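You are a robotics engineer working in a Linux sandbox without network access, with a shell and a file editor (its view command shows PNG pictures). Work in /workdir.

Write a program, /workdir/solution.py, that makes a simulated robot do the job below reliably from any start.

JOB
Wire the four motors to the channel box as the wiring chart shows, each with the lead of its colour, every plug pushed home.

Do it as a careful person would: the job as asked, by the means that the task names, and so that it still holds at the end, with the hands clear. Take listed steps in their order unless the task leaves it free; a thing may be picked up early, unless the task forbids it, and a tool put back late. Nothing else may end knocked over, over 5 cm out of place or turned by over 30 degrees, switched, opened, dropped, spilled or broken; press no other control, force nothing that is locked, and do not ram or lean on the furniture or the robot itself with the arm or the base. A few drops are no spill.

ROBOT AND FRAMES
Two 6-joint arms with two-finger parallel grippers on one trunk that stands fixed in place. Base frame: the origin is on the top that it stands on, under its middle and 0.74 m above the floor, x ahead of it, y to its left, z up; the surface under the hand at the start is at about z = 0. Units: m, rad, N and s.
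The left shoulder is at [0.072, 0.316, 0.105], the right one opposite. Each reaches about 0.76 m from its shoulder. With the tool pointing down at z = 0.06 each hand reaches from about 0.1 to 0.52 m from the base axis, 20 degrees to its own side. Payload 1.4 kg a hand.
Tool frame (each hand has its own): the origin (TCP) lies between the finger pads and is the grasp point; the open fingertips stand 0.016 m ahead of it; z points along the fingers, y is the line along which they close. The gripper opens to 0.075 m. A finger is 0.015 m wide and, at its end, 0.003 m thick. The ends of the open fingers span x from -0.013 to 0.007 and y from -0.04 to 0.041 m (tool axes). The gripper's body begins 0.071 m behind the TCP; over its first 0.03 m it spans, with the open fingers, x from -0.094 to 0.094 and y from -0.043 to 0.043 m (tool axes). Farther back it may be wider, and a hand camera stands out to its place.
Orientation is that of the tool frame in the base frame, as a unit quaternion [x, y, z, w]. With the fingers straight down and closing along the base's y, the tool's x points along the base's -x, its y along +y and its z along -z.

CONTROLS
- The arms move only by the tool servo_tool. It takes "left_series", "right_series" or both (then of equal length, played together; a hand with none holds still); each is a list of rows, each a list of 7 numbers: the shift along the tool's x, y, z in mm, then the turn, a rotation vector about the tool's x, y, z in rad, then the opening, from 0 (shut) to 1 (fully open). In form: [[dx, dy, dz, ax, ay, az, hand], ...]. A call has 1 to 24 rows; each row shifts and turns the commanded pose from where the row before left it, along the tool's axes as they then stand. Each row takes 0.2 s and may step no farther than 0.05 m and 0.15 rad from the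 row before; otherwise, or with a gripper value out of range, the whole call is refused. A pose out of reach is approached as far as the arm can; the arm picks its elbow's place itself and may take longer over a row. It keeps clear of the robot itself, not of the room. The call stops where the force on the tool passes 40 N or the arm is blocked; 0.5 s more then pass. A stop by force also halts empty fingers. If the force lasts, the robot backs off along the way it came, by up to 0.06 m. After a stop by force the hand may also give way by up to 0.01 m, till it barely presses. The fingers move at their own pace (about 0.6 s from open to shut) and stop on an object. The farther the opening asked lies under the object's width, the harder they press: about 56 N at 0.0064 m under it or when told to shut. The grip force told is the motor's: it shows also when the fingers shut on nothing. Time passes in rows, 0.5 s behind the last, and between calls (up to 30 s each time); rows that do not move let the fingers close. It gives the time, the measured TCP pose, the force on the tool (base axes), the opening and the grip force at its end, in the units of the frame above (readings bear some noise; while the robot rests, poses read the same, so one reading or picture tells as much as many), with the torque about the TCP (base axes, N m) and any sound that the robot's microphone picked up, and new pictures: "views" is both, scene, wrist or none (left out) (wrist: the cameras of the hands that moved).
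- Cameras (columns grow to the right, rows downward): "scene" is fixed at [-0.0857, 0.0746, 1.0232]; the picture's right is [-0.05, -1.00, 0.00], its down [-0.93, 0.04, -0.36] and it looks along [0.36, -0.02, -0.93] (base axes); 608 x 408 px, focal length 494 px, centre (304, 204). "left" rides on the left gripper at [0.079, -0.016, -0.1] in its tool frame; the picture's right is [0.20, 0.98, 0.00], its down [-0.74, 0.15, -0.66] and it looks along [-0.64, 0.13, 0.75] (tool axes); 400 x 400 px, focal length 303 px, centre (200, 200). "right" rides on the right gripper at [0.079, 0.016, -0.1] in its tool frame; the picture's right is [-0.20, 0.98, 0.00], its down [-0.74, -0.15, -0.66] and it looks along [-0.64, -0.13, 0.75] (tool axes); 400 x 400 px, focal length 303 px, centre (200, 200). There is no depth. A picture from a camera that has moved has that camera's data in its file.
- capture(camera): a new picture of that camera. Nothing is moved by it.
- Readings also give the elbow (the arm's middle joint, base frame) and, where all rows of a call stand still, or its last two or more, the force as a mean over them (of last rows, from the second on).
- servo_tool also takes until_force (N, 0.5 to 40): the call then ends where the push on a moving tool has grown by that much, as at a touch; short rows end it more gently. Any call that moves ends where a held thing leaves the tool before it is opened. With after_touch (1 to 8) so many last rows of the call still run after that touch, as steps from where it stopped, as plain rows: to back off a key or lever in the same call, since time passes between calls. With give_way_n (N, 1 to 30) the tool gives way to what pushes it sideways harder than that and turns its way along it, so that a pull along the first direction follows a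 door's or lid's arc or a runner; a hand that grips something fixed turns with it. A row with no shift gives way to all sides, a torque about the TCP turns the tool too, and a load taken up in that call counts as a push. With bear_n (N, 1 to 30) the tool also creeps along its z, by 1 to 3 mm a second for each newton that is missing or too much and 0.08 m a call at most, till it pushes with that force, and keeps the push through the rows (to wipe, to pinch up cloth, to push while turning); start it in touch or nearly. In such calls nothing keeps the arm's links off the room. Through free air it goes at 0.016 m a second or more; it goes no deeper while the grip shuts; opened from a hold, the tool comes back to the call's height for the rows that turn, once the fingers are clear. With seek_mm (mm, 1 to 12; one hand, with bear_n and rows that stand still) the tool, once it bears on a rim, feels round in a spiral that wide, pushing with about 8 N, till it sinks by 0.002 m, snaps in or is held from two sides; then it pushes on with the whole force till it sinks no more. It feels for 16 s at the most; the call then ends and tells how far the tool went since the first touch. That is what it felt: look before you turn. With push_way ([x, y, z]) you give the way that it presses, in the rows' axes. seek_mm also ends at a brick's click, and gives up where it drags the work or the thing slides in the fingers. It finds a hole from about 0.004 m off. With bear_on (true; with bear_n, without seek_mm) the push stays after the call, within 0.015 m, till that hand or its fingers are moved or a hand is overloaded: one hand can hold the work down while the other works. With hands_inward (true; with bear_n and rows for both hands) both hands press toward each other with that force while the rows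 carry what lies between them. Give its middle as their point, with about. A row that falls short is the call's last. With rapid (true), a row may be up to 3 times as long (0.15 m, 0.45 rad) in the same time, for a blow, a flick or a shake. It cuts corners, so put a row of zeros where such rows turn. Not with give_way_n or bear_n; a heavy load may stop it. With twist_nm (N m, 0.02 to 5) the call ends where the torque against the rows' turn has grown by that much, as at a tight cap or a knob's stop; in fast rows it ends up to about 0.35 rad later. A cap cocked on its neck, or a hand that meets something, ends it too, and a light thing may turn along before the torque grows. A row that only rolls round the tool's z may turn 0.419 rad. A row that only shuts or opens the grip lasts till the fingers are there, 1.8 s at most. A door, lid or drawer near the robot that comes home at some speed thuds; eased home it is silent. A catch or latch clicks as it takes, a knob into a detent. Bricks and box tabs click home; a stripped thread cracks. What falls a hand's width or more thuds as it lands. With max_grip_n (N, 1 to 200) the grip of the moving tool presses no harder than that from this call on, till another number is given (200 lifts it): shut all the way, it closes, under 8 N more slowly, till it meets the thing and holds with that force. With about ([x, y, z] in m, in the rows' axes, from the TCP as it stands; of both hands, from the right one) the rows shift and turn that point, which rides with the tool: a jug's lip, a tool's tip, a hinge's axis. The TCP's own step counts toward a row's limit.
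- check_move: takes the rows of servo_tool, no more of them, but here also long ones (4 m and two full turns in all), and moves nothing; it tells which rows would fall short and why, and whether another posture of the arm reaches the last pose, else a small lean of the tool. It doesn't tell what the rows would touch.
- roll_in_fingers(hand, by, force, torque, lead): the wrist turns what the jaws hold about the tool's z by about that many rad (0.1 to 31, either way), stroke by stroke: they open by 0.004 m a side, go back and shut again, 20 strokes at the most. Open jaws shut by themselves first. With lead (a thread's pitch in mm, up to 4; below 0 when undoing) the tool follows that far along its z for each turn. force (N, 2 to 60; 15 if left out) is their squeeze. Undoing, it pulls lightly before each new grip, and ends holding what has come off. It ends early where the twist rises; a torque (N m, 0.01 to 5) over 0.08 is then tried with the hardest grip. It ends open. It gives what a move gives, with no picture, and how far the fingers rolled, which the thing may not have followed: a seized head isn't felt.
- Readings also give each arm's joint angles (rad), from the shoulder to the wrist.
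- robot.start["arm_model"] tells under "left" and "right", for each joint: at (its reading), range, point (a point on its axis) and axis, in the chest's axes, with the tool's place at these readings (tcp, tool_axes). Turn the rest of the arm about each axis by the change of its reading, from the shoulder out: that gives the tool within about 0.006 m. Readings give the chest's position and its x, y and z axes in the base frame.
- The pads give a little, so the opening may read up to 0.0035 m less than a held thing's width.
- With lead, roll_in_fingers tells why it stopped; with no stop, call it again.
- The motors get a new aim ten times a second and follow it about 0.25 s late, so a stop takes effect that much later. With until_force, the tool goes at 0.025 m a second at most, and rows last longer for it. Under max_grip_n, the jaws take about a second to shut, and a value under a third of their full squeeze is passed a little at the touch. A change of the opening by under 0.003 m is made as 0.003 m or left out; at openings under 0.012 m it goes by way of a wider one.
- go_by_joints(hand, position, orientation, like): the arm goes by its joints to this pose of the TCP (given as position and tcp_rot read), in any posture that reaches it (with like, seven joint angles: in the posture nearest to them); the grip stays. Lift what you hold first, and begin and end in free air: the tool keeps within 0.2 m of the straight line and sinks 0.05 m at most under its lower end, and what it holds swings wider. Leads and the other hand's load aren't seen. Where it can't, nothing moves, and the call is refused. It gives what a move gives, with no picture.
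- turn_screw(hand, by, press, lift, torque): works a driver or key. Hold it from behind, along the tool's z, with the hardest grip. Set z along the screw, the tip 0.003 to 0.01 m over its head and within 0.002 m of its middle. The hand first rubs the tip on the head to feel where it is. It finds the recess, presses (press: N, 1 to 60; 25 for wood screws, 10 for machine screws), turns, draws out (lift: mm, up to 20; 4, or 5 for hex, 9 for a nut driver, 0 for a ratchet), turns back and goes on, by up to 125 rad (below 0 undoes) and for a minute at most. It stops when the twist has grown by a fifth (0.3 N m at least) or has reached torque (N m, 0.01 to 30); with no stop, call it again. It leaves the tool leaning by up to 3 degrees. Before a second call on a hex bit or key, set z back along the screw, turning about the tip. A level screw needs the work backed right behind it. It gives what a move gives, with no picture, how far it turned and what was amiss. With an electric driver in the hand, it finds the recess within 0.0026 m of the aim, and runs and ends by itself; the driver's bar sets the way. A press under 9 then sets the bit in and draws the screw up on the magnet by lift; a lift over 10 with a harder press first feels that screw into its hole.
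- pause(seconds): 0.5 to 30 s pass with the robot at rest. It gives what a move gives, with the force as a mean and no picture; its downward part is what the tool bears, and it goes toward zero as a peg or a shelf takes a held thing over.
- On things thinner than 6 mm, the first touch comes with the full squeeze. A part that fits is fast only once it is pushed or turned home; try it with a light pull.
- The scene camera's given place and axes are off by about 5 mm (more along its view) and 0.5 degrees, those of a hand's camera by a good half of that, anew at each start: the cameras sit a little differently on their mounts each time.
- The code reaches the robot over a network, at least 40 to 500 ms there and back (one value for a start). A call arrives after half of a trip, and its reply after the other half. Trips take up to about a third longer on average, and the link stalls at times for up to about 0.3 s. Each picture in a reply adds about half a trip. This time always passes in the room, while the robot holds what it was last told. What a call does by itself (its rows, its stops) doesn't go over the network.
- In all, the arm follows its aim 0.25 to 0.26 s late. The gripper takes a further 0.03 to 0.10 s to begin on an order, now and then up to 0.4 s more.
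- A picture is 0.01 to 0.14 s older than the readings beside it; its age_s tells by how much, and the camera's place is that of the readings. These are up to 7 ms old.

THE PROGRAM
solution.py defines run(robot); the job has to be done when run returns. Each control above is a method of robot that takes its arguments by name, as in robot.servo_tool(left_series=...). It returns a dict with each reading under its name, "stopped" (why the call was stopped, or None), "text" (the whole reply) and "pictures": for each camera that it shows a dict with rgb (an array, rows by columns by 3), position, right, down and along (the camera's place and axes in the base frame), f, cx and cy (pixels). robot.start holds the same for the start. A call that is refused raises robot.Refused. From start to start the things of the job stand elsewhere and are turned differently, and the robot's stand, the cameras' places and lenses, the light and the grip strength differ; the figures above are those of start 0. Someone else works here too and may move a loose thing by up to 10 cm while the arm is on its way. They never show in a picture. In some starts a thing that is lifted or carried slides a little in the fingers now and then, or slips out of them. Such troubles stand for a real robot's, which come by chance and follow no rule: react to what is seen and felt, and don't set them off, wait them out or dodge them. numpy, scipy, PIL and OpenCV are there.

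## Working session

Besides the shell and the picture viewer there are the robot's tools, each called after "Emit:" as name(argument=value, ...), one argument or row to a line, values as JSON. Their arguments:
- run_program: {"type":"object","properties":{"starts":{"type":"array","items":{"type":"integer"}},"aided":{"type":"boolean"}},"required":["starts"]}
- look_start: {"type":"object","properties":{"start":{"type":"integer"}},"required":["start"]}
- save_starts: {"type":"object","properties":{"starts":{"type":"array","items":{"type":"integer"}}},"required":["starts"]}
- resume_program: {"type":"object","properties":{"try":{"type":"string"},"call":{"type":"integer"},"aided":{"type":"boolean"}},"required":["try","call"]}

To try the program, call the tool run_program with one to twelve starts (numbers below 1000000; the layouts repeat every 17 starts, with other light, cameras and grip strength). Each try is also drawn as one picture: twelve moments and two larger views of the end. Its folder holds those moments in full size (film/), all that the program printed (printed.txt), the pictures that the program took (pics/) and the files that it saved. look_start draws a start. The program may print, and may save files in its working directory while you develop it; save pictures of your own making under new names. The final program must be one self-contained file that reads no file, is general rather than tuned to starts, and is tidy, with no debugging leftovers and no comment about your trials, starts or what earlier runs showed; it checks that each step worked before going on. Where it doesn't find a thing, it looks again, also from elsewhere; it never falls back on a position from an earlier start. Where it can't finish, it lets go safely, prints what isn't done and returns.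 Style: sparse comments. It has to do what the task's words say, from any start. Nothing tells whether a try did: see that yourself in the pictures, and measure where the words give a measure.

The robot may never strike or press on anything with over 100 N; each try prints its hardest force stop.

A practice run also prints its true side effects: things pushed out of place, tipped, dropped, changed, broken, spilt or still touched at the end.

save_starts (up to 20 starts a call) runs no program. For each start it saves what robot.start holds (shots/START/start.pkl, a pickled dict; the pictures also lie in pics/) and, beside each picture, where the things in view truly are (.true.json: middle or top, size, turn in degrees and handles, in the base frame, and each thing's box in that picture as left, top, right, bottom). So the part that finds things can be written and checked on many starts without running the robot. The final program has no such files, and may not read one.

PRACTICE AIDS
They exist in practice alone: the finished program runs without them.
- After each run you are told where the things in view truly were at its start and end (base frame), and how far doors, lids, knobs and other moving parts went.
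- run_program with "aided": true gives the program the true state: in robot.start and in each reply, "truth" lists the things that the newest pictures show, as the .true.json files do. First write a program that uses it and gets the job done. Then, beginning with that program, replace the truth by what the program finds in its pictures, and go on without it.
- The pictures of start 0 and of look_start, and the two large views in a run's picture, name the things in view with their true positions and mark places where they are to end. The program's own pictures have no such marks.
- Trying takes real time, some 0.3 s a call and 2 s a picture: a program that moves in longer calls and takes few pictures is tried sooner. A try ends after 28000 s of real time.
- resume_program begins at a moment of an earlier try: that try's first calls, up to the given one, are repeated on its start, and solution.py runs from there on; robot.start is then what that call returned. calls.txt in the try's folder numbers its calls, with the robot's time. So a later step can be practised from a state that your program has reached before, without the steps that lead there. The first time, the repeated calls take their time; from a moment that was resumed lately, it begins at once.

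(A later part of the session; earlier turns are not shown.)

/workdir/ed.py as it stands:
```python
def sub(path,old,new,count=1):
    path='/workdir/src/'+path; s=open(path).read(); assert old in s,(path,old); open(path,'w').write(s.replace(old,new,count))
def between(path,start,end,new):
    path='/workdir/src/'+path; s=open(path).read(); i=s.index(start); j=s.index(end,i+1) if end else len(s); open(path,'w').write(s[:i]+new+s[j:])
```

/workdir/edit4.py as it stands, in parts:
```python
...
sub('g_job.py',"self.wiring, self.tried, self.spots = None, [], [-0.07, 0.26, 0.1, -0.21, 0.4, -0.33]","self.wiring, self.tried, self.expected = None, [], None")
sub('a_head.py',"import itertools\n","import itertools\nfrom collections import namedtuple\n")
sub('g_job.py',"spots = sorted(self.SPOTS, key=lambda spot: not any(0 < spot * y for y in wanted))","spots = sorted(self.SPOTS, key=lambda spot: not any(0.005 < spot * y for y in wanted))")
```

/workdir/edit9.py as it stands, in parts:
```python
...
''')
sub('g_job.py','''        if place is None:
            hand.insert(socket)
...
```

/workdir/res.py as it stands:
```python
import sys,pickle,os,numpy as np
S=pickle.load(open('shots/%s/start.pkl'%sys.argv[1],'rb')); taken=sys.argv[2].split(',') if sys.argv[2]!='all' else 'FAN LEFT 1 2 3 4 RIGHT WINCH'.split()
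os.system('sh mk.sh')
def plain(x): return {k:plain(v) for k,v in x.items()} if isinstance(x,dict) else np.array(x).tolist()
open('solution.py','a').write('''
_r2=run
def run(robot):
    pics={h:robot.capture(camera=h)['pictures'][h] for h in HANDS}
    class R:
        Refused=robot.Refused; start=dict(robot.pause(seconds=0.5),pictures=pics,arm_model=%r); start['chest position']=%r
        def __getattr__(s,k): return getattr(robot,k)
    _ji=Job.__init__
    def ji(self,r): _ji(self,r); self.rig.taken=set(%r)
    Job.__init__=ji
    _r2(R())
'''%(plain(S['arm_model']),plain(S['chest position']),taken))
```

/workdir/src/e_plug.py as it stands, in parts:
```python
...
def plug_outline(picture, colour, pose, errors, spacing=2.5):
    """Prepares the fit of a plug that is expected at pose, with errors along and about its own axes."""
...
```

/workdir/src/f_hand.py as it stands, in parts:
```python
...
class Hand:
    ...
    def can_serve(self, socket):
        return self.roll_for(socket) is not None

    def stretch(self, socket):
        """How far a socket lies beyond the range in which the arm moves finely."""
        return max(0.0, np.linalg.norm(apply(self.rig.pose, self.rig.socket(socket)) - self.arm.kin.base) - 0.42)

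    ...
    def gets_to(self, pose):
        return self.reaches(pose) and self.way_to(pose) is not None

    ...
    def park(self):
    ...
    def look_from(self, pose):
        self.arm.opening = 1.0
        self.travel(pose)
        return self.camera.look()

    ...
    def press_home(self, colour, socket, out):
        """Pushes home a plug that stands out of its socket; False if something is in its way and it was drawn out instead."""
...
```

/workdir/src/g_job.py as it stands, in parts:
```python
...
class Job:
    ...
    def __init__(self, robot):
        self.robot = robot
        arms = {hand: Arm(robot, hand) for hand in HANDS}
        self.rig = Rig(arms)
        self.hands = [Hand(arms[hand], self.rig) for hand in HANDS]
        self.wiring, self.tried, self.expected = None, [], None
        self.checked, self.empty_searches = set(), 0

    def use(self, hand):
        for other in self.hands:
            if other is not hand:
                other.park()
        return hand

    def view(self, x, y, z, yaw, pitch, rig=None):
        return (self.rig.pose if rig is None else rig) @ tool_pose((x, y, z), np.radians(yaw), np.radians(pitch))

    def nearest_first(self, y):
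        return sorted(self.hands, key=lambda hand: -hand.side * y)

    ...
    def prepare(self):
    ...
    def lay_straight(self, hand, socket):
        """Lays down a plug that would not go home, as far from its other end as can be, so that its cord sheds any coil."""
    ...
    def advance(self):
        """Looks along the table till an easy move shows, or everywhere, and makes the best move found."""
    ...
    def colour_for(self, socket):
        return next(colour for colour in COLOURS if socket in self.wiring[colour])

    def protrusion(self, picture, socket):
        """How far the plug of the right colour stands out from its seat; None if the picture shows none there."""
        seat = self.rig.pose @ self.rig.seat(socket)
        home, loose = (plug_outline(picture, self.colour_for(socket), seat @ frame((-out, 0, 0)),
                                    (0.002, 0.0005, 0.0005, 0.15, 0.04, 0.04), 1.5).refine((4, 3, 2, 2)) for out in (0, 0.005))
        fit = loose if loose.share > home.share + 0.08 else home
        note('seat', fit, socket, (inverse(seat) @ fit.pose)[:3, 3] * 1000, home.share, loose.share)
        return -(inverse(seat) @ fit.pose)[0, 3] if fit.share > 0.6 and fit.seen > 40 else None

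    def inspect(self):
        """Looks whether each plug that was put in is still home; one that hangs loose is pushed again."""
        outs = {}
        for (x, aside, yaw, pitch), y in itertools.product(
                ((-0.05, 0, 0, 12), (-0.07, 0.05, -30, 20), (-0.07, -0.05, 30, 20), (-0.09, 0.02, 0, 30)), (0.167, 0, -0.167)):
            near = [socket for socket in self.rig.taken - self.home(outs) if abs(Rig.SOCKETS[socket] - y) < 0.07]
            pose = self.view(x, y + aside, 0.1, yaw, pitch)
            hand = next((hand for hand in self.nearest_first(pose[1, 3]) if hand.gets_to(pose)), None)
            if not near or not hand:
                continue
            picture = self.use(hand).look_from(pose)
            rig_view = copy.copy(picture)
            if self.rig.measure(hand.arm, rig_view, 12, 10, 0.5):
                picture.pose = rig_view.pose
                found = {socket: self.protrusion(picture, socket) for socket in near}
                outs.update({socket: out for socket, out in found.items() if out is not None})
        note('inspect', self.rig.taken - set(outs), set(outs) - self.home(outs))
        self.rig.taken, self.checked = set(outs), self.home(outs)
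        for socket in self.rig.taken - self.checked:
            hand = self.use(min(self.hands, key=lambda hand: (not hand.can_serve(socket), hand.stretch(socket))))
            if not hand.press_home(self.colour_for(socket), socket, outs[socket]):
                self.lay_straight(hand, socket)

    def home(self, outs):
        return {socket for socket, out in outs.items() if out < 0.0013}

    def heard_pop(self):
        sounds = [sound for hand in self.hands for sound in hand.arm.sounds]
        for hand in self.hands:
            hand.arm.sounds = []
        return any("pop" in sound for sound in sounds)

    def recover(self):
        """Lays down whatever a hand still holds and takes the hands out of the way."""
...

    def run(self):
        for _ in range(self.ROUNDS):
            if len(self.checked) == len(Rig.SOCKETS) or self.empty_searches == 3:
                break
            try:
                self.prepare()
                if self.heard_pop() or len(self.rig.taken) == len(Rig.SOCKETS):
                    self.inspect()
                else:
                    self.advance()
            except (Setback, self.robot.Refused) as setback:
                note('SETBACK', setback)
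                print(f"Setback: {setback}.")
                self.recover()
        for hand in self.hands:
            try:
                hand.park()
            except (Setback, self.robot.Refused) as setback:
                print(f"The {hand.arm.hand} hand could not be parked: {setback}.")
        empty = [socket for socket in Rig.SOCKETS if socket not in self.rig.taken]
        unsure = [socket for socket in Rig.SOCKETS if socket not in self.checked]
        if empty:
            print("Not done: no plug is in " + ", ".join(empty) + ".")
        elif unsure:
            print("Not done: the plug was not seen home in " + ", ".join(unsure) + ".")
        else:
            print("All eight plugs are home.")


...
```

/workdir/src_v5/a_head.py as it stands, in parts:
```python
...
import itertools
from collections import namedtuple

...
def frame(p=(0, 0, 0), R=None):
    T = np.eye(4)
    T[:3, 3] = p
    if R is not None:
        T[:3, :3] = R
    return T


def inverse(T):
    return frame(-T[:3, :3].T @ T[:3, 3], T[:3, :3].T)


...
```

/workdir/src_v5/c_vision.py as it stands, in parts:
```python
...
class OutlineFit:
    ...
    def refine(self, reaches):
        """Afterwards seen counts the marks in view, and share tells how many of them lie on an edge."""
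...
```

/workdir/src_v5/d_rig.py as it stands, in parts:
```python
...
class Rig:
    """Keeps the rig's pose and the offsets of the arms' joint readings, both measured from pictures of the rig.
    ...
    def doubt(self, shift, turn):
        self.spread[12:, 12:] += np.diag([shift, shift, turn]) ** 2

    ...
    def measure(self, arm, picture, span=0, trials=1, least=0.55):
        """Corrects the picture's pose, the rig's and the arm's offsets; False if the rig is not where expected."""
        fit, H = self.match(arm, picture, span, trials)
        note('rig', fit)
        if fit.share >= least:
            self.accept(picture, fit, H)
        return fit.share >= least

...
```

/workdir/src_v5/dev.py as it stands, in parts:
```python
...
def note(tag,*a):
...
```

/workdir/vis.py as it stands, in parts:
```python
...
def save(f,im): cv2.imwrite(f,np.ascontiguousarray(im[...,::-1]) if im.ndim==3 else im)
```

```bash
cd /workdir; grep -E " (seat|inspect|pressed|rig|SETBACK)" runs/036_start61/out.txt | cut -c1-200; echo; grep -E " (seat|inspect|pressed|SETBACK|HEARD|result)" runs/034_start61/out.txt | cut -c1-220; cat t31.py
```

```text
11 1128 rig #0 share 0.65 seen 134 bloom -0.01 x [10.3 -6.2  2. ] [-1.4  3.1  0.5]
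13 1132 rig #1 share 0.72 seen 102 bloom -0.09 x [ 18.8 -17.4   7.1] [-2.6  5.2  1.6]
15 1138 rig #2 share 0.79 seen 95 bloom -0.02 x [ 0.4  3.1 -1.5] [0.1 1.1 0.3]
17 1141 rig #3 share 0.91 seen 85 bloom 0.05 x [ 0.  -0.8 -2. ] [0.7 0.7 0.4]
22 1152 rig #4 share 0.86 seen 125 bloom -0.20 x [ 33.2 -35.5  -0.3] [-4.2  2.5  6.3]
24 1156 rig #5 share 0.77 seen 102 bloom -0.12 x [2.3 1.4 1.1] [-1.3  1.2 -0.5]
26 1162 rig #6 share 0.86 seen 104 bloom 0.07 x [ 2.1 -0.1 -0.6] [ 0.6 -0.7  0.5]
29 1169 rig #7 share 0.82 seen 87 bloom 0.07 x [ 1.6  1.7 -1.3] [-0.2  0.2  1.2]
29 1169 seat #8 share 0.98 seen 118 bloom -0.09 x [1.  0.5 0.2] [ 0.3  0.3 -0.3] FAN [1.0 0.5 0.2] 0.9831 0.9831
29 1169 seat #9 share 0.98 seen 122 bloom 0.20 x [ 0.8 -0.   0.1] [-1.9 -1.5 -1.1] LEFT [0.8 -0.0 0.1] 0.9754 0.9836
31 1173 rig #10 share 0.55 seen 112 bloom 0.23 x [5.7 3.5 0.7] [ 0.6 -0.7  1.5]
31 1173 seat #11 share 0.71 seen 140 bloom -0.32 x [-2.5  1.7 -0.5] [-13.3  -4.2  -0.9] 4 [-2.5 1.7 -0.5] 0.7071 0.7071
31 1173 seat #12 share 0.98 seen 122 bloom -0.39 x [-1.8  5.2  1.3] [10.6 -1.8 -0.2] 2 [-1.8 5.2 1.3] 0.9836 0.9839
31 1173 seat #13 share 0.42 seen 122 bloom -0.17 x [-1.1  3.   1.4] [ 7.7  4.3 -7. ] 1 [-1.1 3.0 1.4] 0.418 0.2705
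31 1173 seat #14 share 0.98 seen 126 bloom -0.48 x [-0.1  4.5  0. ] [ 2.6 -2.8 -0.6] 3 [-0.1 4.5 0.0] 0.9841 0.96
34 1180 rig #15 share 0.87 seen 84 bloom -0.25 x [ 1.9  0.4 -0.3] [-0.3  0.1  0.4]
34 1180 seat #16 share 0.98 seen 113 bloom 0.05 x [-0.4  0.  -0. ] [ 1.3  1.  -1. ] WINCH [-0.387 0.004 -0.012] 0.9823 0.9912
34 1180 seat #17 share 0.96 seen 114 bloom 0.28 x [-0.2  0.3 -0. ] [ 1.1 -1.6 -0.3] RIGHT [-0.246 0.285 -0.010] 0.9561 0.9487
37 1188 rig #18 share 0.74 seen 78 bloom -0.15 x [0.6 0.5 0. ] [ 0.2 -0.2  0.3]
37 1188 seat #19 share 0.68 seen 47 bloom -0.10 x [0.4 0.  0. ] [4.3 3.6 3.1] 4 [0.385 0.022 0.019] 0.6809 0.549
37 1188 seat #20 share 0.99 seen 101 bloom -0.54 x [-2.4 -1.9  1. ] [15.8 -0.7 -0. ] 2 [-2.4 -1.9 1.0] 0.9901 0.9901
37 1188 seat #21 share 0.96 seen 108 bloom -0.10 x [-1.1 -1.2  0.3] [-3.5 -2.4 -1.4] 1 [-1.1 -1.2 0.3] 0.963 0.9722
39 1192 rig #22 share 0.60 seen 92 bloom 0.23 x [ 4.4  1.1 -0.3] [-0.4 -0.1 -0.4]
39 1192 seat #23 share 0.99 seen 96 bloom -0.29 x [-1.8  1.   1.1] [11.9 -1.3 -1.2] 2 [-1.8 1.0 1.1] 0.9896 0.9899
41 1196 rig #24 share 0.68 seen 134 bloom 0.12 x [ 1.1 -1.3 -2.2] [ 0.7  0.2 -0.6]
41 1196 seat #25 share 0.92 seen 91 bloom -0.34 x [-0.5 -0.8 -0.1] [ 6.9 -0.7 -1.9] 2 [-0.5 -0.8 -0.1] 0.9231 0.914
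41 1196 inspect set() set()

94 149 result WINCH [0.000 0.000] False held [-1.6 0.0 -0.3] [-0.0 -1.1 0.1]
111 176 HEARD snap
113 179 result WINCH [0.000 0.000] True err red right [-0.458 0.246 -0.302] [-0.264 0.468 0.501] seated [-0.288 0.040 -0.217] held [-1.8 0.0 -0.4] [-0.1 -0.6 0.1]
147 236 SETBACK the fingers did not close on the red plug
250 408 HEARD snap
252 411 result 3 [0.000 0.000] True err green left [0.8 -0.3 -0.1] [0.0 0.9 -0.5] seated [0.328 -0.044 0.169] held [0.9 -0.1 -0.1] [0.1 -1.6 -0.0]
344 571 HEARD snap
346 573 result 1 [0.000 0.000] True err blue left [-0.344 -0.246 0.284] [-0.314 0.285 -0.417] seated [-0.343 -0.052 0.367] held [0.275 -0.105 -0.076] [0.0 -1.0 0.0]
410 705 HEARD thud
464 773 HEARD snap
466 776 result RIGHT [0.000 0.000] True err black right [0.4 0.8 -0.4] [-0.3 0.8 0.4] seated [0.8 0.7 -0.2] held [2.7 0.1 0.2] [-0.043 0.366 0.101]
510 842 HEARD snap
512 845 result 2 [0.000 0.000] True err red right [-0.9 0.7 0.4] [-0.2 0.9 0.5] seated [-1.2 0.5 0.8] held [-0.8 0.1 -0.2] [-0.0 1.2 -0.1]
575 934 HEARD snap
577 936 result 4 [0.000 0.000] True err black right [-1.6 0.3 -0.5] [-0.8 1.6 0.9] seated [-1.2 0.1 -0.0] held [-1.9 -0.1 0.0] [0.098 0.276 0.156]
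633 1030 HEARD snap
635 1032 result FAN [0.000 0.000] True err green left [-0.494 0.046 0.361] [0.120 0.157 0.065] seated [-0.7 0.1 0.6] held [1.9 -0.1 -0.4] [0.1 -1.2 0.2]
683 1102 HEARD snap
685 1104 result LEFT [0.000 0.000] True err blue left [2.2 0.5 -0.7] [0.301 0.576 -0.014] seated [1.5 0.6 -0.2] held [-1.5 -0.1 -0.6] [-0.0 -1.7 0.2]
689 1111 seat #225 share 0.99 seen 116 bloom -0.06 x [0.5 0.2 0.1] [ 0.4 -0.6 -0.1] FAN [0.472 0.241 0.130] 0.9914 0.9914
689 1111 seat #226 share 1.00 seen 116 bloom 0.35 x [ 0.9 -0.1  0. ] [ 0.3 -0.6 -0.1] LEFT [0.9 -0.1 0.0] 1 1
691 1114 seat #228 share 1.00 seen 113 bloom -0.35 x [0.5 0.4 0. ] [-1.1  1.1 -0.8] 3 [0.465 0.392 0.047] 1 0.9911
691 1114 seat #229 share 0.99 seen 102 bloom 0.04 x [-0.1  0.5  0.2] [-1.8  1.1  0.5] 1 [-0.128 0.482 0.239] 0.9902 0.9903
691 1114 seat #230 share 0.87 seen 108 bloom 0.30 x [-2.5 -0.5 -0.1] [-9.5  2.1 -0.9] 4 [-2.5 -0.5 -0.1] 0.8704 0.8716
691 1114 seat #231 share 0.98 seen 113 bloom -0.07 x [ 0.2  0.3 -0. ] [1.4 0.6 0.5] 2 [0.159 0.343 -0.027] 0.9823 0.9825
693 1118 seat #233 share 1.00 seen 121 bloom -0.24 x [-0.3 -0.3  0.1] [-0.9 -0.7 -1.3] WINCH [-0.334 -0.297 0.086] 1 0.9918
693 1118 seat #234 share 0.84 seen 121 bloom 0.19 x [-0.2  0.2  0.1] [ 0.2 -2.5 -1.1] RIGHT [-0.211 0.203 0.057] 0.843 0.843
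695 1122 seat #236 share 0.89 seen 54 bloom 0.35 x [ 1.2 -0.5  0.5] [ 5.9  2.3 -0. ] 4 [-3.8 -0.5 0.5] 0.7234 0.8889
697 1126 seat #238 share 0.69 seen 117 bloom 0.20 x [-2.4  0.4 -0. ] [ 2.5 -0.9 -0.5] 4 [-2.4 0.4 -0.0] 0.6923 0.7034
699 1130 seat #240 share 0.67 seen 107 bloom 0.40 x [-2.2 -0.1 -0.2] [-4.1 -1.2  3.1] 4 [-2.2 -0.1 -0.2] 0.6729 0.6792
699 1130 inspect set() {'4'}
717 1155 pressed black
721 1162 seat #244 share 0.99 seen 113 bloom -0.05 x [0.8 0.  0.1] [ 0.4 -0.1 -0.2] FAN [0.8 0.0 0.1] 0.9912 0.9826
721 1162 seat #245 share 0.94 seen 116 bloom 0.22 x [ 1.  -0.4  0.1] [-5.3 -0.4 -0.6] LEFT [1.0 -0.4 0.1] 0.9397 0.9256
723 1166 seat #247 share 1.00 seen 114 bloom -0.26 x [0.9 0.3 0.1] [-1.5  1.  -0.6] 3 [0.9 0.3 0.1] 1 1
723 1166 seat #248 share 0.98 seen 105 bloom -0.03 x [0.1 0.3 0.2] [-1.6  0.6  0.5] 1 [0.071 0.298 0.192] 0.981 0.981
723 1166 seat #249 share 0.80 seen 118 bloom 0.34 x [-2.2 -0.8  0. ] [-12.8   1.8  -0.5] 4 [-2.2 -0.8 0.0] 0.7966 0.8083
723 1166 seat #250 share 0.99 seen 115 bloom 0.15 x [0.2 0.3 0. ] [ 2.4 -2.3  0.9] 2 [0.231 0.261 0.004] 0.9913 0.9917
725 1170 seat #252 share 0.87 seen 111 bloom 0.31 x [-0.1  0.7  0.2] [14.2 -0.5  1.7] RIGHT [-0.1 0.7 0.2] 0.8739 0.8584
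725 1170 seat #253 share 0.98 seen 104 bloom -0.22 x [-0.4 -0.4  0.1] [-4.   0.1 -2.4] WINCH [-0.378 -0.394 0.077] 0.9808 0.9811
727 1173 seat #255 share 0.93 seen 41 bloom 0.13 x [ 2.  -0.3  0.5] [-5.5  1.4  1.7] 4 [-3.0 -0.3 0.5] 0.7436 0.9268
729 1178 seat #257 share 0.68 seen 115 bloom 0.05 x [-2.4  0.1 -0.1] [ 3.1 -0.   0.6] 4 [-2.4 0.1 -0.1] 0.6783 0.6754
731 1181 seat #259 share 0.71 seen 107 bloom 0.35 x [-2.  -0.2 -0.1] [ 1.3 -0.   2.4] 4 [-2.0 -0.2 -0.1] 0.7103 0.7196
731 1181 inspect set() {'4'}
749 1207 pressed black
753 1214 seat #263 share 0.99 seen 113 bloom -0.17 x [0.7 0.2 0.1] [1.3 1.2 0.6] FAN [0.7 0.2 0.1] 0.9912 0.9912
753 1214 seat #264 share 0.97 seen 119 bloom 0.41 x [ 0.8 -0.   0.1] [ 0.6 -1.3  0.2] LEFT [0.8 -0.0 0.1] 0.9664 0.9583
755 1217 seat #266 share 0.99 seen 112 bloom -0.31 x [0.8 0.4 0.1] [-1.2  1.4 -0.6] 3 [0.8 0.4 0.1] 0.9911 0.9825
755 1217 seat #267 share 0.99 seen 105 bloom 0.02 x [0.2 0.3 0.2] [-3.4 -0.   0.1] 1 [0.247 0.319 0.209] 0.9905 0.9906
755 1217 seat #268 share 0.85 seen 118 bloom 0.35 x [-2.2 -0.4 -0.1] [-11.5   1.4  -1.2] 4 [-2.2 -0.4 -0.1] 0.8475 0.8362
755 1217 seat #269 share 1.00 seen 117 bloom 0.06 x [ 0.4  0.3 -0. ] [ 1.9 -1.3  0.7] 2 [0.363 0.298 -0.023] 1 1
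757 1221 seat #271 share 0.99 seen 119 bloom -0.13 x [-0.2 -0.2  0. ] [-1.2 -1.5 -1.1] WINCH [-0.172 -0.184 0.035] 0.9916 0.9752
757 1221 seat #272 share 0.93 seen 112 bloom 0.17 x [ 0.  0. -0.] [ 3.  -0.5 -0.6] RIGHT [0.002 0.049 -0.034] 0.9286 0.9196
759 1224 seat #274 share 0.92 seen 49 bloom 0.30 x [ 0.7 -0.5  0.6] [4.5 2.  0.5] 4 [-4.3 -0.5 0.6] 0.5854 0.9184
761 1229 seat #276 share 0.70 seen 121 bloom 0.10 x [-2.3  0.3 -0. ] [ 2.1  0.2 -0.6] 4 [-2.3 0.3 -0.0] 0.7025 0.7083
763 1232 seat #278 share 0.69 seen 107 bloom 0.39 x [-2.   0.  -0.3] [-0.1 -0.7  2.6] 4 [-2.0 0.0 -0.3] 0.6916 0.6916
763 1232 inspect set() set()
import glob,re,numpy as np,collections
np.set_printoptions(suppress=True,precision=1,linewidth=220)
A=[]
for d in sorted(glob.glob('runs/03[0-9]*')+glob.glob('runs/02[89]*')):
    P=[]
    for l in open(d+'/out.txt'):
        w=l.split()
        if len(w)<3: continue
        if w[2]=='do': hand=w[5]
        if w[2]=='set': e=[float(x) for x in re.findall(r'-?\d+\.\d+',l.split('set')[1])]; P=[]
        if w[2]=='push': P.append((float(w[3]),float(w[4]),*[float(x) for x in re.findall(r'-?\d+\.\d+',l.split('[')[1])]))
        if w[2]=='result': A.append(dict(run=d[5:8]+d[14:],call=w[0],s=w[3],hand=hand,ok=' True ' in l,e=e,P=np.array(P)))
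for s in (('FAN','WINCH'),('LEFT','RIGHT'),tuple('1234')):
    S=[a for a in A if a['s'] in s and a['ok']]
    print(s,len(S),'force at snap',collections.Counter(a['P'][-1,0] for a in S))
    print('  depth at snap',np.percentile([a['P'][-1,1]-a['e'][0] for a in S],[0,10,50,90,98,100]),' before',np.percentile([a['P'][-2,1]-a['e'][0] for a in S],[0,10,50,90,98,100]))
    print('  last but one step',np.percentile([a['P'][-2,1]-a['P'][-3,1] for a in S],[0,10,50,90,98,100]),'last step',np.percentile([a['P'][-1,1]-a['P'][-2,1] for a in S],[0,10,50,90,98,100]))
for a in A:
    if not a['ok'] and len(a['P'])>4 or a['ok'] and a['P'][-1,0]>18: print(a['run'],a['call'],a['s'],a['hand'],a['ok'],np.array(a['e']),a['P'][:,1])
print()
for ok in (True,False):
    S=[a for a in A if a['ok']==ok and len(a['P'])>=4]
    print(ok,len(S),'lateral at 13',np.percentile([np.hypot(*a['P'][3,2:4]) for a in S],[2,10,50,90,98,100]),'depth-e0',np.percentile([a['P'][3,1]-a['e'][0] for a in S],[0,2,10,50,90,98,100]))
print('steps before snap',[ (f,np.round(max([np.diff(a['P'][:-1,1])[k-1] for a in A if a['ok'] and len(a['P'])>k+1]),1)) for k,f in enumerate((4,7,10,13,15,17,18,19)) if k])
O=collections.defaultdict(list)
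for d in sorted(glob.glob('runs/03[0-9]*')+glob.glob('runs/02[489]*')):
    for l in open(d+'/out.txt'):
        w=l.split()
        if len(w)>3 and w[2]=='seat':
            m=re.search(r'\] (\w+) \[\s*(-?[\d.]+)',l); O[d[5:8]+d[14:],m[1]].append((-float(m[2]),float(w[5])))
print(len(O),np.percentile([v[0][0] for v in O.values()],[0,2,10,50,90,98,100]))
for k,v in O.items():
    if v[0][0]>0.8 or len(v)>3: print(k,v[:8])
```

```bash
cd /workdir; cp -r src src_v6; cat ed.py; cat > edit10.py <<'EOF'
from ed import *
between('g_job.py','    def protrusion(','    def heard_pop(','''    def protrusion(self, picture, socket):
        """How far the plug of the right colour stands out from its seat, and on how many edge points that rests."""
        seat = self.rig.pose @ self.rig.seat(socket)
        home, loose = (plug_outline(picture, self.colour_for(socket), seat @ frame((-out, 0, 0)),
                                    (0.002, 0.0005, 0.0005, 0.15, 0.04, 0.04), 1.5).refine((4, 3, 2, 2)) for out in (0, 0.005))
        fit = loose if loose.share > home.share + 0.08 else home
        note('seat', fit, socket, (inverse(seat) @ fit.pose)[:3, 3] * 1000, home.share, loose.share)
        return -(inverse(seat) @ fit.pose)[0, 3], fit.share * fit.seen * (fit.share > 0.6 and fit.seen > 40)

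    def inspect(self):
        """Measures how far each plug that was put in stands out, from more sides where that is in doubt."""
        self.outs, support = {}, Counter()
        for (x, aside, yaw, pitch), y in itertools.product(
                ((-0.05, 0, 0, 12), (-0.07, 0.05, -30, 20), (-0.07, -0.05, 30, 20), (-0.09, 0.02, 0, 30)), (0.167, 0, -0.167)):
            near = [socket for socket in self.rig.taken
                    if abs(Rig.SOCKETS[socket] - y) < 0.07 and not (support[socket] > 80 and self.is_home(socket))]
            pose = self.view(x, y + aside, 0.1, yaw, pitch)
            hand = next((hand for hand in self.nearest_first(pose[1, 3]) if hand.gets_to(pose)), None)
            if not near or not hand:
                continue
            picture = self.use(hand).look_from(pose)
            rig_view = copy.copy(picture)
            if not self.rig.measure(hand.arm, rig_view, 12, 10, 0.5):
                continue
            picture.pose = rig_view.pose
            for socket in near:
                out, weight = self.protrusion(picture, socket)
                if weight:
                    self.outs[socket] = np.average([self.outs.get(socket, 0), out], weights=[support[socket], weight])
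                    support[socket] += weight
        note('inspect', self.rig.taken - set(self.outs), {s: round(o * 1000, 1) for s, o in self.outs.items() if not self.is_home(s)})
        self.rig.taken = set(self.outs)

    def is_home(self, socket):
        return self.outs.get(socket, np.inf) < 0.0014

    def mend(self):
        """Sees to a plug that stands out, twice at the most; False if there is none."""
        for socket in Rig.SOCKETS:
            if socket in self.rig.taken and not self.is_home(socket) and self.mended[socket] < 2:
                self.mended[socket] += 1
                hand = self.use(min(self.hands, key=lambda hand: (not hand.can_serve(socket), hand.stretch(socket))))
                if not hand.press_home(self.colour_for(socket), socket, self.outs[socket]):
                    self.lay_straight(hand, socket)
                return True
        return False

''')
sub('g_job.py','''        self.checked, self.empty_searches = set(), 0
''','''        self.outs, self.mended, self.empty_searches = {}, Counter(), 0
''')
between('g_job.py','    def run(self):','def run(robot)','''    def step(self):
        """Does the next thing that is due; False if nothing is."""
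        self.prepare()
        if self.heard_pop() or len(self.rig.taken) == len(Rig.SOCKETS):
            self.inspect()
            return self.mend() or len(self.rig.taken) < len(Rig.SOCKETS)
        self.advance()
        return True

    def run(self):
        for _ in range(self.ROUNDS):
            try:
                if self.empty_searches == 3 or not self.step():
                    break
            except (Setback, self.robot.Refused) as setback:
                note('SETBACK', setback)
                print(f"Setback: {setback}.")
                self.recover()
        for hand in self.hands:
            try:
                hand.park()
            except (Setback, self.robot.Refused) as setback:
                print(f"The {hand.arm.hand} hand could not be parked: {setback}.")
        empty = [socket for socket in Rig.SOCKETS if socket not in self.rig.taken]
        unsure = [socket for socket in Rig.SOCKETS if not self.is_home(socket)]
        if empty:
            print("Not done: no plug is in " + ", ".join(empty) + ".")
        elif unsure:
            print("Not done: the plug was not seen home in " + ", ".join(unsure) + ".")
        else:
            print("All eight plugs are home.")


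''')
sub('a_head.py','from collections import namedtuple','from collections import Counter, namedtuple')
EOF
python edit10.py && sh mk.sh && grep -n "checked" src/*.py; tail -45 src/g_job.py; python res.py 61 all
```

```text
def sub(path,old,new,count=1):
    path='/workdir/src/'+path; s=open(path).read(); assert old in s,(path,old); open(path,'w').write(s.replace(old,new,count))
def between(path,start,end,new):
    path='/workdir/src/'+path; s=open(path).read(); i=s.index(start); j=s.index(end,i+1) if end else len(s); open(path,'w').write(s[:i]+new+s[j:])
            except Setback:
                pass
            try:
                if hand.held is not None:
                    hand.let_go()
                if hand.arm.adrift:
                    hand.park()
            except (Setback, self.robot.Refused):
                pass

    def step(self):
        """Does the next thing that is due; False if nothing is."""
        self.prepare()
        if self.heard_pop() or len(self.rig.taken) == len(Rig.SOCKETS):
            self.inspect()
            return self.mend() or len(self.rig.taken) < len(Rig.SOCKETS)
        self.advance()
        return True

    def run(self):
        for _ in range(self.ROUNDS):
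            try:
                if self.empty_searches == 3 or not self.step():
                    break
            except (Setback, self.robot.Refused) as setback:
                note('SETBACK', setback)
                print(f"Setback: {setback}.")
                self.recover()
        for hand in self.hands:
            try:
                hand.park()
            except (Setback, self.robot.Refused) as setback:
                print(f"The {hand.arm.hand} hand could not be parked: {setback}.")
        empty = [socket for socket in Rig.SOCKETS if socket not in self.rig.taken]
        unsure = [socket for socket in Rig.SOCKETS if not self.is_home(socket)]
        if empty:
            print("Not done: no plug is in " + ", ".join(empty) + ".")
        elif unsure:
            print("Not done: the plug was not seen home in " + ", ".join(unsure) + ".")
        else:
            print("All eight plugs are home.")


def run(robot):
    Job(robot).run()
```

Emit:
resume_program(
  try="034_start61",
  call=687,
  aided=true,
)

```text
start 61: the program ran to its end; ended at 1387 s after 176 calls; force stops 0; side effects: none; picture: runs/037_start61/film.png
truly, at the start (base frame, m): blue lead middle [0.225, 0.346, 0.01]; blue plug middle [0.197, 0.452, 0.006], turned 27.0 degrees; blue plug middle [0.236, 0.457, 0.006], turned 15.0 degrees; red lead middle [0.273, 0.012, 0.01]; red plug middle [0.259, 0.12, 0.006], turned 19.0 degrees; red plug middle [0.299, 0.12, 0.006], turned 9.0 degrees; green lead middle [0.308, 0.296, 0.01]; green plug middle [0.296, 0.405, 0.006], turned 18.0 degrees; green plug middle [0.336, 0.403, 0.006], turned 5.0 degrees; black lead middle [0.269, -0.068, 0.01]; black plug middle [0.238, 0.038, 0.006], turned 29.0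 degrees; black plug middle [0.278, 0.043, 0.006], turned 0.0 degrees; motor test rig middle [0.439, 0.174, 0.045], turned -91.0 degrees; teal club t-shirt middle [0.319, -0.381, 0.032], its own corners (two of the hem, then the upper outer ends) [[0.315, -0.302, 0.001], [0.323, -0.374, 0.001], [0.221, -0.43, 0.001], [0.396, -0.326, 0.001]], the middle of its top edge [0.297, -0.465, 0.005], 20% lying open; wiring chart middle [0.608, 0.184, 0.133], turned -87.0 degrees
truly, at the end (base frame, m): blue lead middle [0.279, 0.272, 0.013]; blue plug middle [0.386, 0.305, 0.028], turned -90.0 degrees; blue plug middle [0.385, 0.235, 0.028], turned -58.0 degrees; red lead middle [0.294, 0.096, 0.017]; red plug middle [0.385, 0.195, 0.028], turned -90.0 degrees; red plug middle [0.381, -0.03, 0.028], turned -41.0 degrees; green lead middle [0.294, 0.265, 0.013]; green plug middle [0.387, 0.38, 0.028], turned 16.0 degrees; green plug middle [0.384, 0.155, 0.028], turned -26.0 degrees; black lead middle [0.351, 0.098, 0.02]; black plug middle [0.383, 0.045, 0.028], turned -91.0 degrees; black plug middle [0.382, 0.115, 0.026], turned -165.0 degrees; teal club t-shirt middle [0.319, -0.381, 0.032], its own corners (two of the hem, then the upper outer ends) [[0.315, -0.302, 0.001], [0.323, -0.374, 0.001], [0.221, -0.43, 0.001], [0.396, -0.326, 0.001]], the middle of its top edge [0.297, -0.465, 0.005], 20% lying open; motor test rig middle [0.44, 0.174, 0.045], turned -91.0 degrees; wiring chart middle [0.608, 0.184, 0.133], turned -87.0 degrees
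Setback: the black plug did not go home in socket 4.
All eight plugs are home.
```

```bash
cd /workdir; grep -vE " (haul|rig|line|touch|held|slid|plugfit) " runs/037_start61/out.txt | cut -c1-190 | tail -90
```

```text
15 1138 wiring {'red': ['2', 'WINCH'], 'black': ['4', 'RIGHT'], 'green': ['FAN', '3'], 'blue': ['LEFT', '1']} [0.380 0.172 -0.004]
25 1161 seat #7 share 0.96 seen 118 bloom 0.31 x [ 1.3 -0.2  0.1] [-2.6 -0.6 -0.1] LEFT [1.3 -0.2 0.1] 0.9576 0.95
25 1161 seat #8 share 0.99 seen 115 bloom -0.09 x [1.1 0.3 0.2] [0.6 0.8 0.1] FAN [1.1 0.3 0.2] 0.9913 0.9913
27 1165 seat #10 share 0.98 seen 101 bloom -0.08 x [0.1 0.5 0.2] [-2.7  1.3  0.6] 1 [0.072 0.451 0.245] 0.9802 0.9804
27 1165 seat #11 share 0.97 seen 115 bloom -0.10 x [0.3 0.  0. ] [10.6 -0.8 -0.3] 2 [0.274 0.019 0.045] 0.9652 0.9649
27 1165 seat #12 share 0.99 seen 112 bloom -0.31 x [1.  0.3 0.1] [-1.3  1.1 -0.7] 3 [1.0 0.3 0.1] 0.9911 0.9912
27 1165 seat #13 share 0.82 seen 109 bloom 0.28 x [-1.9 -0.5 -0. ] [-12.2   1.3  -0.2] 4 [-1.9 -0.5 -0.0] 0.8165 0.787
29 1168 seat #15 share 0.91 seen 112 bloom 0.16 x [-0.  0. -0.] [ 3.  -0.6 -0.5] RIGHT [-0.001 0.031 -0.031] 0.9107 0.9107
29 1168 seat #16 share 0.99 seen 116 bloom -0.23 x [-0.4 -0.2  0.1] [-1.2  0.5 -1.1] WINCH [-0.395 -0.195 0.059] 0.9914 0.9741
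31 1172 seat #18 share 0.88 seen 49 bloom 0.37 x [ 1.4 -0.3  0.4] [6.4 2.6 0.6] 4 [-3.6 -0.3 0.4] 0.7297 0.8776
33 1176 seat #20 share 0.66 seen 118 bloom 0.08 x [-2.2  0.3 -0.1] [-2.   0.3 -0.2] 4 [-2.2 0.3 -0.1] 0.661 0.6807
35 1180 seat #22 share 0.74 seen 107 bloom 0.38 x [-2.2 -0.3 -0.1] [-2.2 -1.4  2.9] 4 [-2.2 -0.3 -0.1] 0.7383 0.757
35 1180 inspect set() {'4': np.float64(2.3)}
42 1192 gap 11.2
42 1192 pressed black
43 1193 push 4 1.53 [2.0 0.8]
44 1194 push 7 2.54 [2.7 1.1]
45 1196 push 10 3.344 [3.4 1.0]
46 1197 push 13 5.375 [4.2 0.9]
47 1198 push 15 6.065 [4.6 1.1]
48 1199 push 17 6.489 [4.9 1.3]
49 1200 push 18 6.771 [5.4 1.5]
50 1202 push 19 6.863 [5.5 1.6]
51 1203 push 20 7.153 [5.7 1.7]
52 1204 push 21 7.449 [5.8 1.7]
53 1206 push 22 7.735 [6.1 1.9]
55 1208 push 4 3.074 [-2.2 -0.6]
56 1210 push 7 4.457 [-3.8 -0.7]
57 1211 push 10 5.992 [-4.0 -1.1]
58 1212 push 13 6.892 [-4.8 -1.4]
59 1213 push 15 7.868 [-5.5 -1.3]
60 1215 HEARD pop
60 1215 push 17 48.77 [5.1 -17.8]
62 1219 straight 0.34 1.95 0
90 1251 SETBACK the black plug did not go home in socket 4
92 1258 seat #26 share 0.96 seen 120 bloom 0.34 x [ 0.9 -0.1  0.1] [-1.2 -1.2 -0.1] LEFT [0.9 -0.1 0.1] 0.9583 0.9587
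92 1258 seat #27 share 0.98 seen 117 bloom -0.04 x [0.8 0.3 0.1] [-0.4  0.1 -0.4] FAN [0.8 0.3 0.1] 0.9829 0.9828
94 1261 seat #29 share 0.99 seen 108 bloom 0.00 x [0.1 0.1 0.1] [-1.3 -0.8  0.1] 1 [0.111 0.139 0.138] 0.9907 0.9907
94 1261 seat #30 share 0.87 seen 110 bloom -0.10 x [ 0.3 -0.4 -0.1] [10.3  1.2 -0.5] 2 [0.331 -0.402 -0.059] 0.8727 0.8661
94 1261 seat #31 share 0.94 seen 110 bloom -0.20 x [ 1. -0.  0.] [-1.4  2.2 -0.5] 3 [1.0 -0.0 0.0] 0.9364 0.9189
96 1264 seat #33 share 0.84 seen 118 bloom 0.20 x [0.2 0.1 0. ] [ 0.6 -1.5 -0.7] RIGHT [0.185 0.120 0.034] 0.839 0.8475
96 1264 seat #34 share 0.97 seen 120 bloom -0.15 x [-0.3  0.   0. ] [-0.8 -0.5 -1.1] WINCH [-0.265 0.013 0.034] 0.975 0.975
96 1264 inspect set() {}
98 1270 option black 4 [271.1 355.3 5.0] 77.28 15.17 ['left'] 0.607
110 1295 option black 4 [270.2 356.8 5.8] 75.38 12.03 ['left'] 0.4812
110 1295 do black 4 left [270.2 356.8] 75.38 0.5943
112 1300 aim #45 share 0.95 seen 76 bloom 0.14 x [-2.3  2.  -0.7] [11.3  2.6  2.3] black False [267.7 355.0 7.0]
114 1302 aim #46 share 0.88 seen 69 bloom 0.07 x [-1.3 -0.6 -0.7] [ 1.5  0.9 -0.9] black False [267.7 353.6 7.8]
119 1309 aim #47 share 0.89 seen 54 bloom 0.10 x [-3.4 -0.7 -0.3] [ 0.7  1.  -0.4] black False [267.6 350.1 9.4]
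119 1309 miss 0.3225 [4.2 5.4 0.6] 0.1866 -0
127 1320 aim #48 share 0.89 seen 53 bloom 0.25 x [-0.3  0.2 -0.2] [0.6 0.2 0.6] black False [267.2 349.8 9.7]
127 1320 miss 0.6218 [-0.0 -1.9 0.7] -0.6777 -0
129 1324 gap 11.2
129 1324 roll 0
154 1355 set [-2.1 -0.8 0.5]
155 1356 push 4 2.143 [0.6 0.9]
156 1358 push 7 4.058 [1.5 1.0]
157 1359 push 10 6.628 [2.0 1.2]
158 1360 push 13 8.422 [2.8 1.6]
159 1362 push 15 9.124 [3.4 1.7]
160 1363 push 17 11.49 [3.8 2.0]
161 1364 push 18 12.52 [4.1 2.3]
162 1366 HEARD snap
162 1366 push 19 13.89 [4.6 2.1]
168 1375 seat #59 share 0.99 seen 116 bloom -0.02 x [0.2 0.1 0.1] [-0.1 -1.1 -0.3] FAN [0.168 0.111 0.093] 0.9914 0.9914
168 1375 seat #60 share 0.97 seen 120 bloom 0.29 x [ 0.5 -0.1  0. ] [-0.6 -0.6 -0. ] LEFT [0.508 -0.073 0.018] 0.9667 0.9669
170 1379 seat #62 share 0.98 seen 112 bloom -0.29 x [0.9 0.5 0.1] [-1.   0.9 -0.7] 3 [0.9 0.5 0.1] 0.9821 0.9821
170 1379 seat #63 share 0.91 seen 109 bloom -0.14 x [3.8 0.4 0.3] [-4.1 -5.6  0.4] 4 [-1.2 0.4 0.3] 0.8165 0.9083
170 1379 seat #64 share 0.99 seen 100 bloom -0.04 x [0.1 0.4 0.2] [-2.9  0.7  0.5] 1 [0.091 0.418 0.232] 0.99 0.9901
170 1379 seat #65 share 0.98 seen 113 bloom -0.12 x [0.2 0.1 0.1] [10.8 -0.  -0.3] 2 [0.215 0.089 0.078] 0.9823 0.9826
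172 1382 seat #67 share 0.85 seen 117 bloom 0.19 x [-0.2  0.3  0.1] [ 0.7 -1.4 -0.9] RIGHT [-0.157 0.268 0.064] 0.8547 0.8534
172 1382 seat #68 share 0.98 seen 120 bloom -0.11 x [-0.4 -0.   0. ] [ 0.5 -0.7 -1.2] WINCH [-0.387 -0.005 0.016] 0.9833 0.9835
172 1382 inspect set() {}
```

View /workdir/runs/037_start61/film.png

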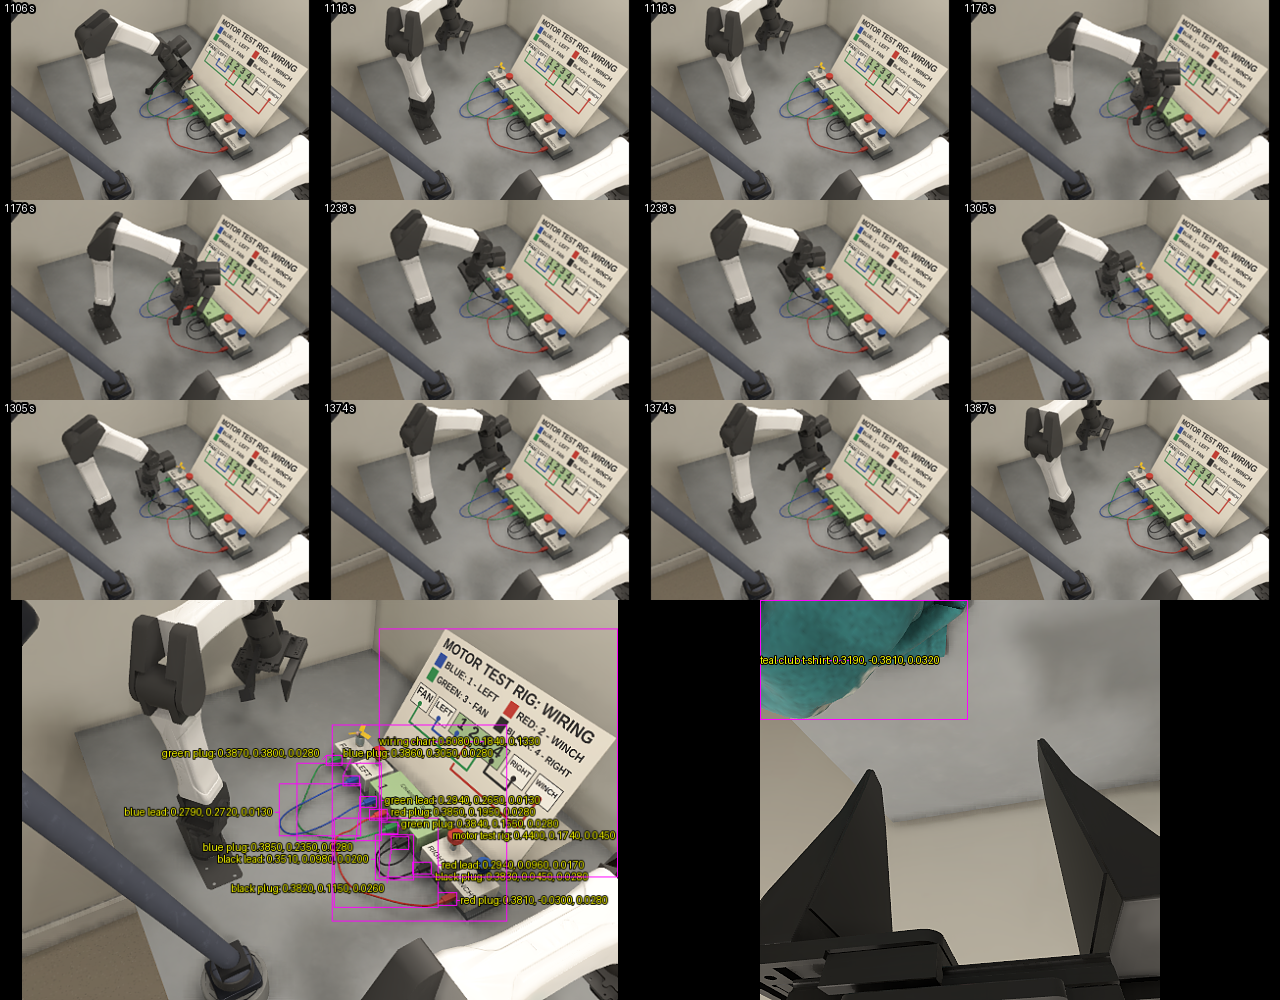

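```bash
cd /workdir; ls runs/037_start61/pics | grep png | tr '\n' ' '; cat > m2.py <<'EOF'
import sys,glob
from PIL import Image, ImageDraw
d=sys.argv[1]; names=sys.argv[2].split(','); cols=int(sys.argv[3]) if len(sys.argv)>3 else 3; s=float(sys.argv[4]) if len(sys.argv)>4 else 1
fs=[f for n in names for f in sorted(glob.glob('%s/pics/%s*.png'%(d,n)))]
w=int(400*s); im=Image.new('RGB',(w*cols,w*((len(fs)+cols-1)//cols)))
for k,f in enumerate(fs):
    a=Image.open(f).convert('RGB').resize((w,w),Image.LANCZOS); ImageDraw.Draw(a).text((3,3),f.split('/')[-1],fill=(255,255,0)); im.paste(a,(w*(k%cols),w*(k//cols)))
im.save('v/a.png')
EOF
```

```text
749_left.png 750_right.png 756_scene.png 758_left.png 760_left.png 762_left.png 764_left.png 766_left.png 769_right.png 771_right.png 773_right.png 776_left.png 778_left.png 780_left.png 782_left.png 785_left.png 787_left.png 789_left.png 791_left.png 845_left.png 847_left.png 849_left.png 851_left.png 854_right.png 856_right.png 858_right.png 861_left.png 863_left.png 865_left.png 867_left.png 873_left.png 881_left.png 902_left.png 906_left.png 918_left.png 923_left.png 925_left.png 927_left.png 
```

```bash
cd /workdir; python m2.py runs/037_start61 778,785,847,861,863,902,906,918,925 3 1.2
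```

```text
(no output)
```

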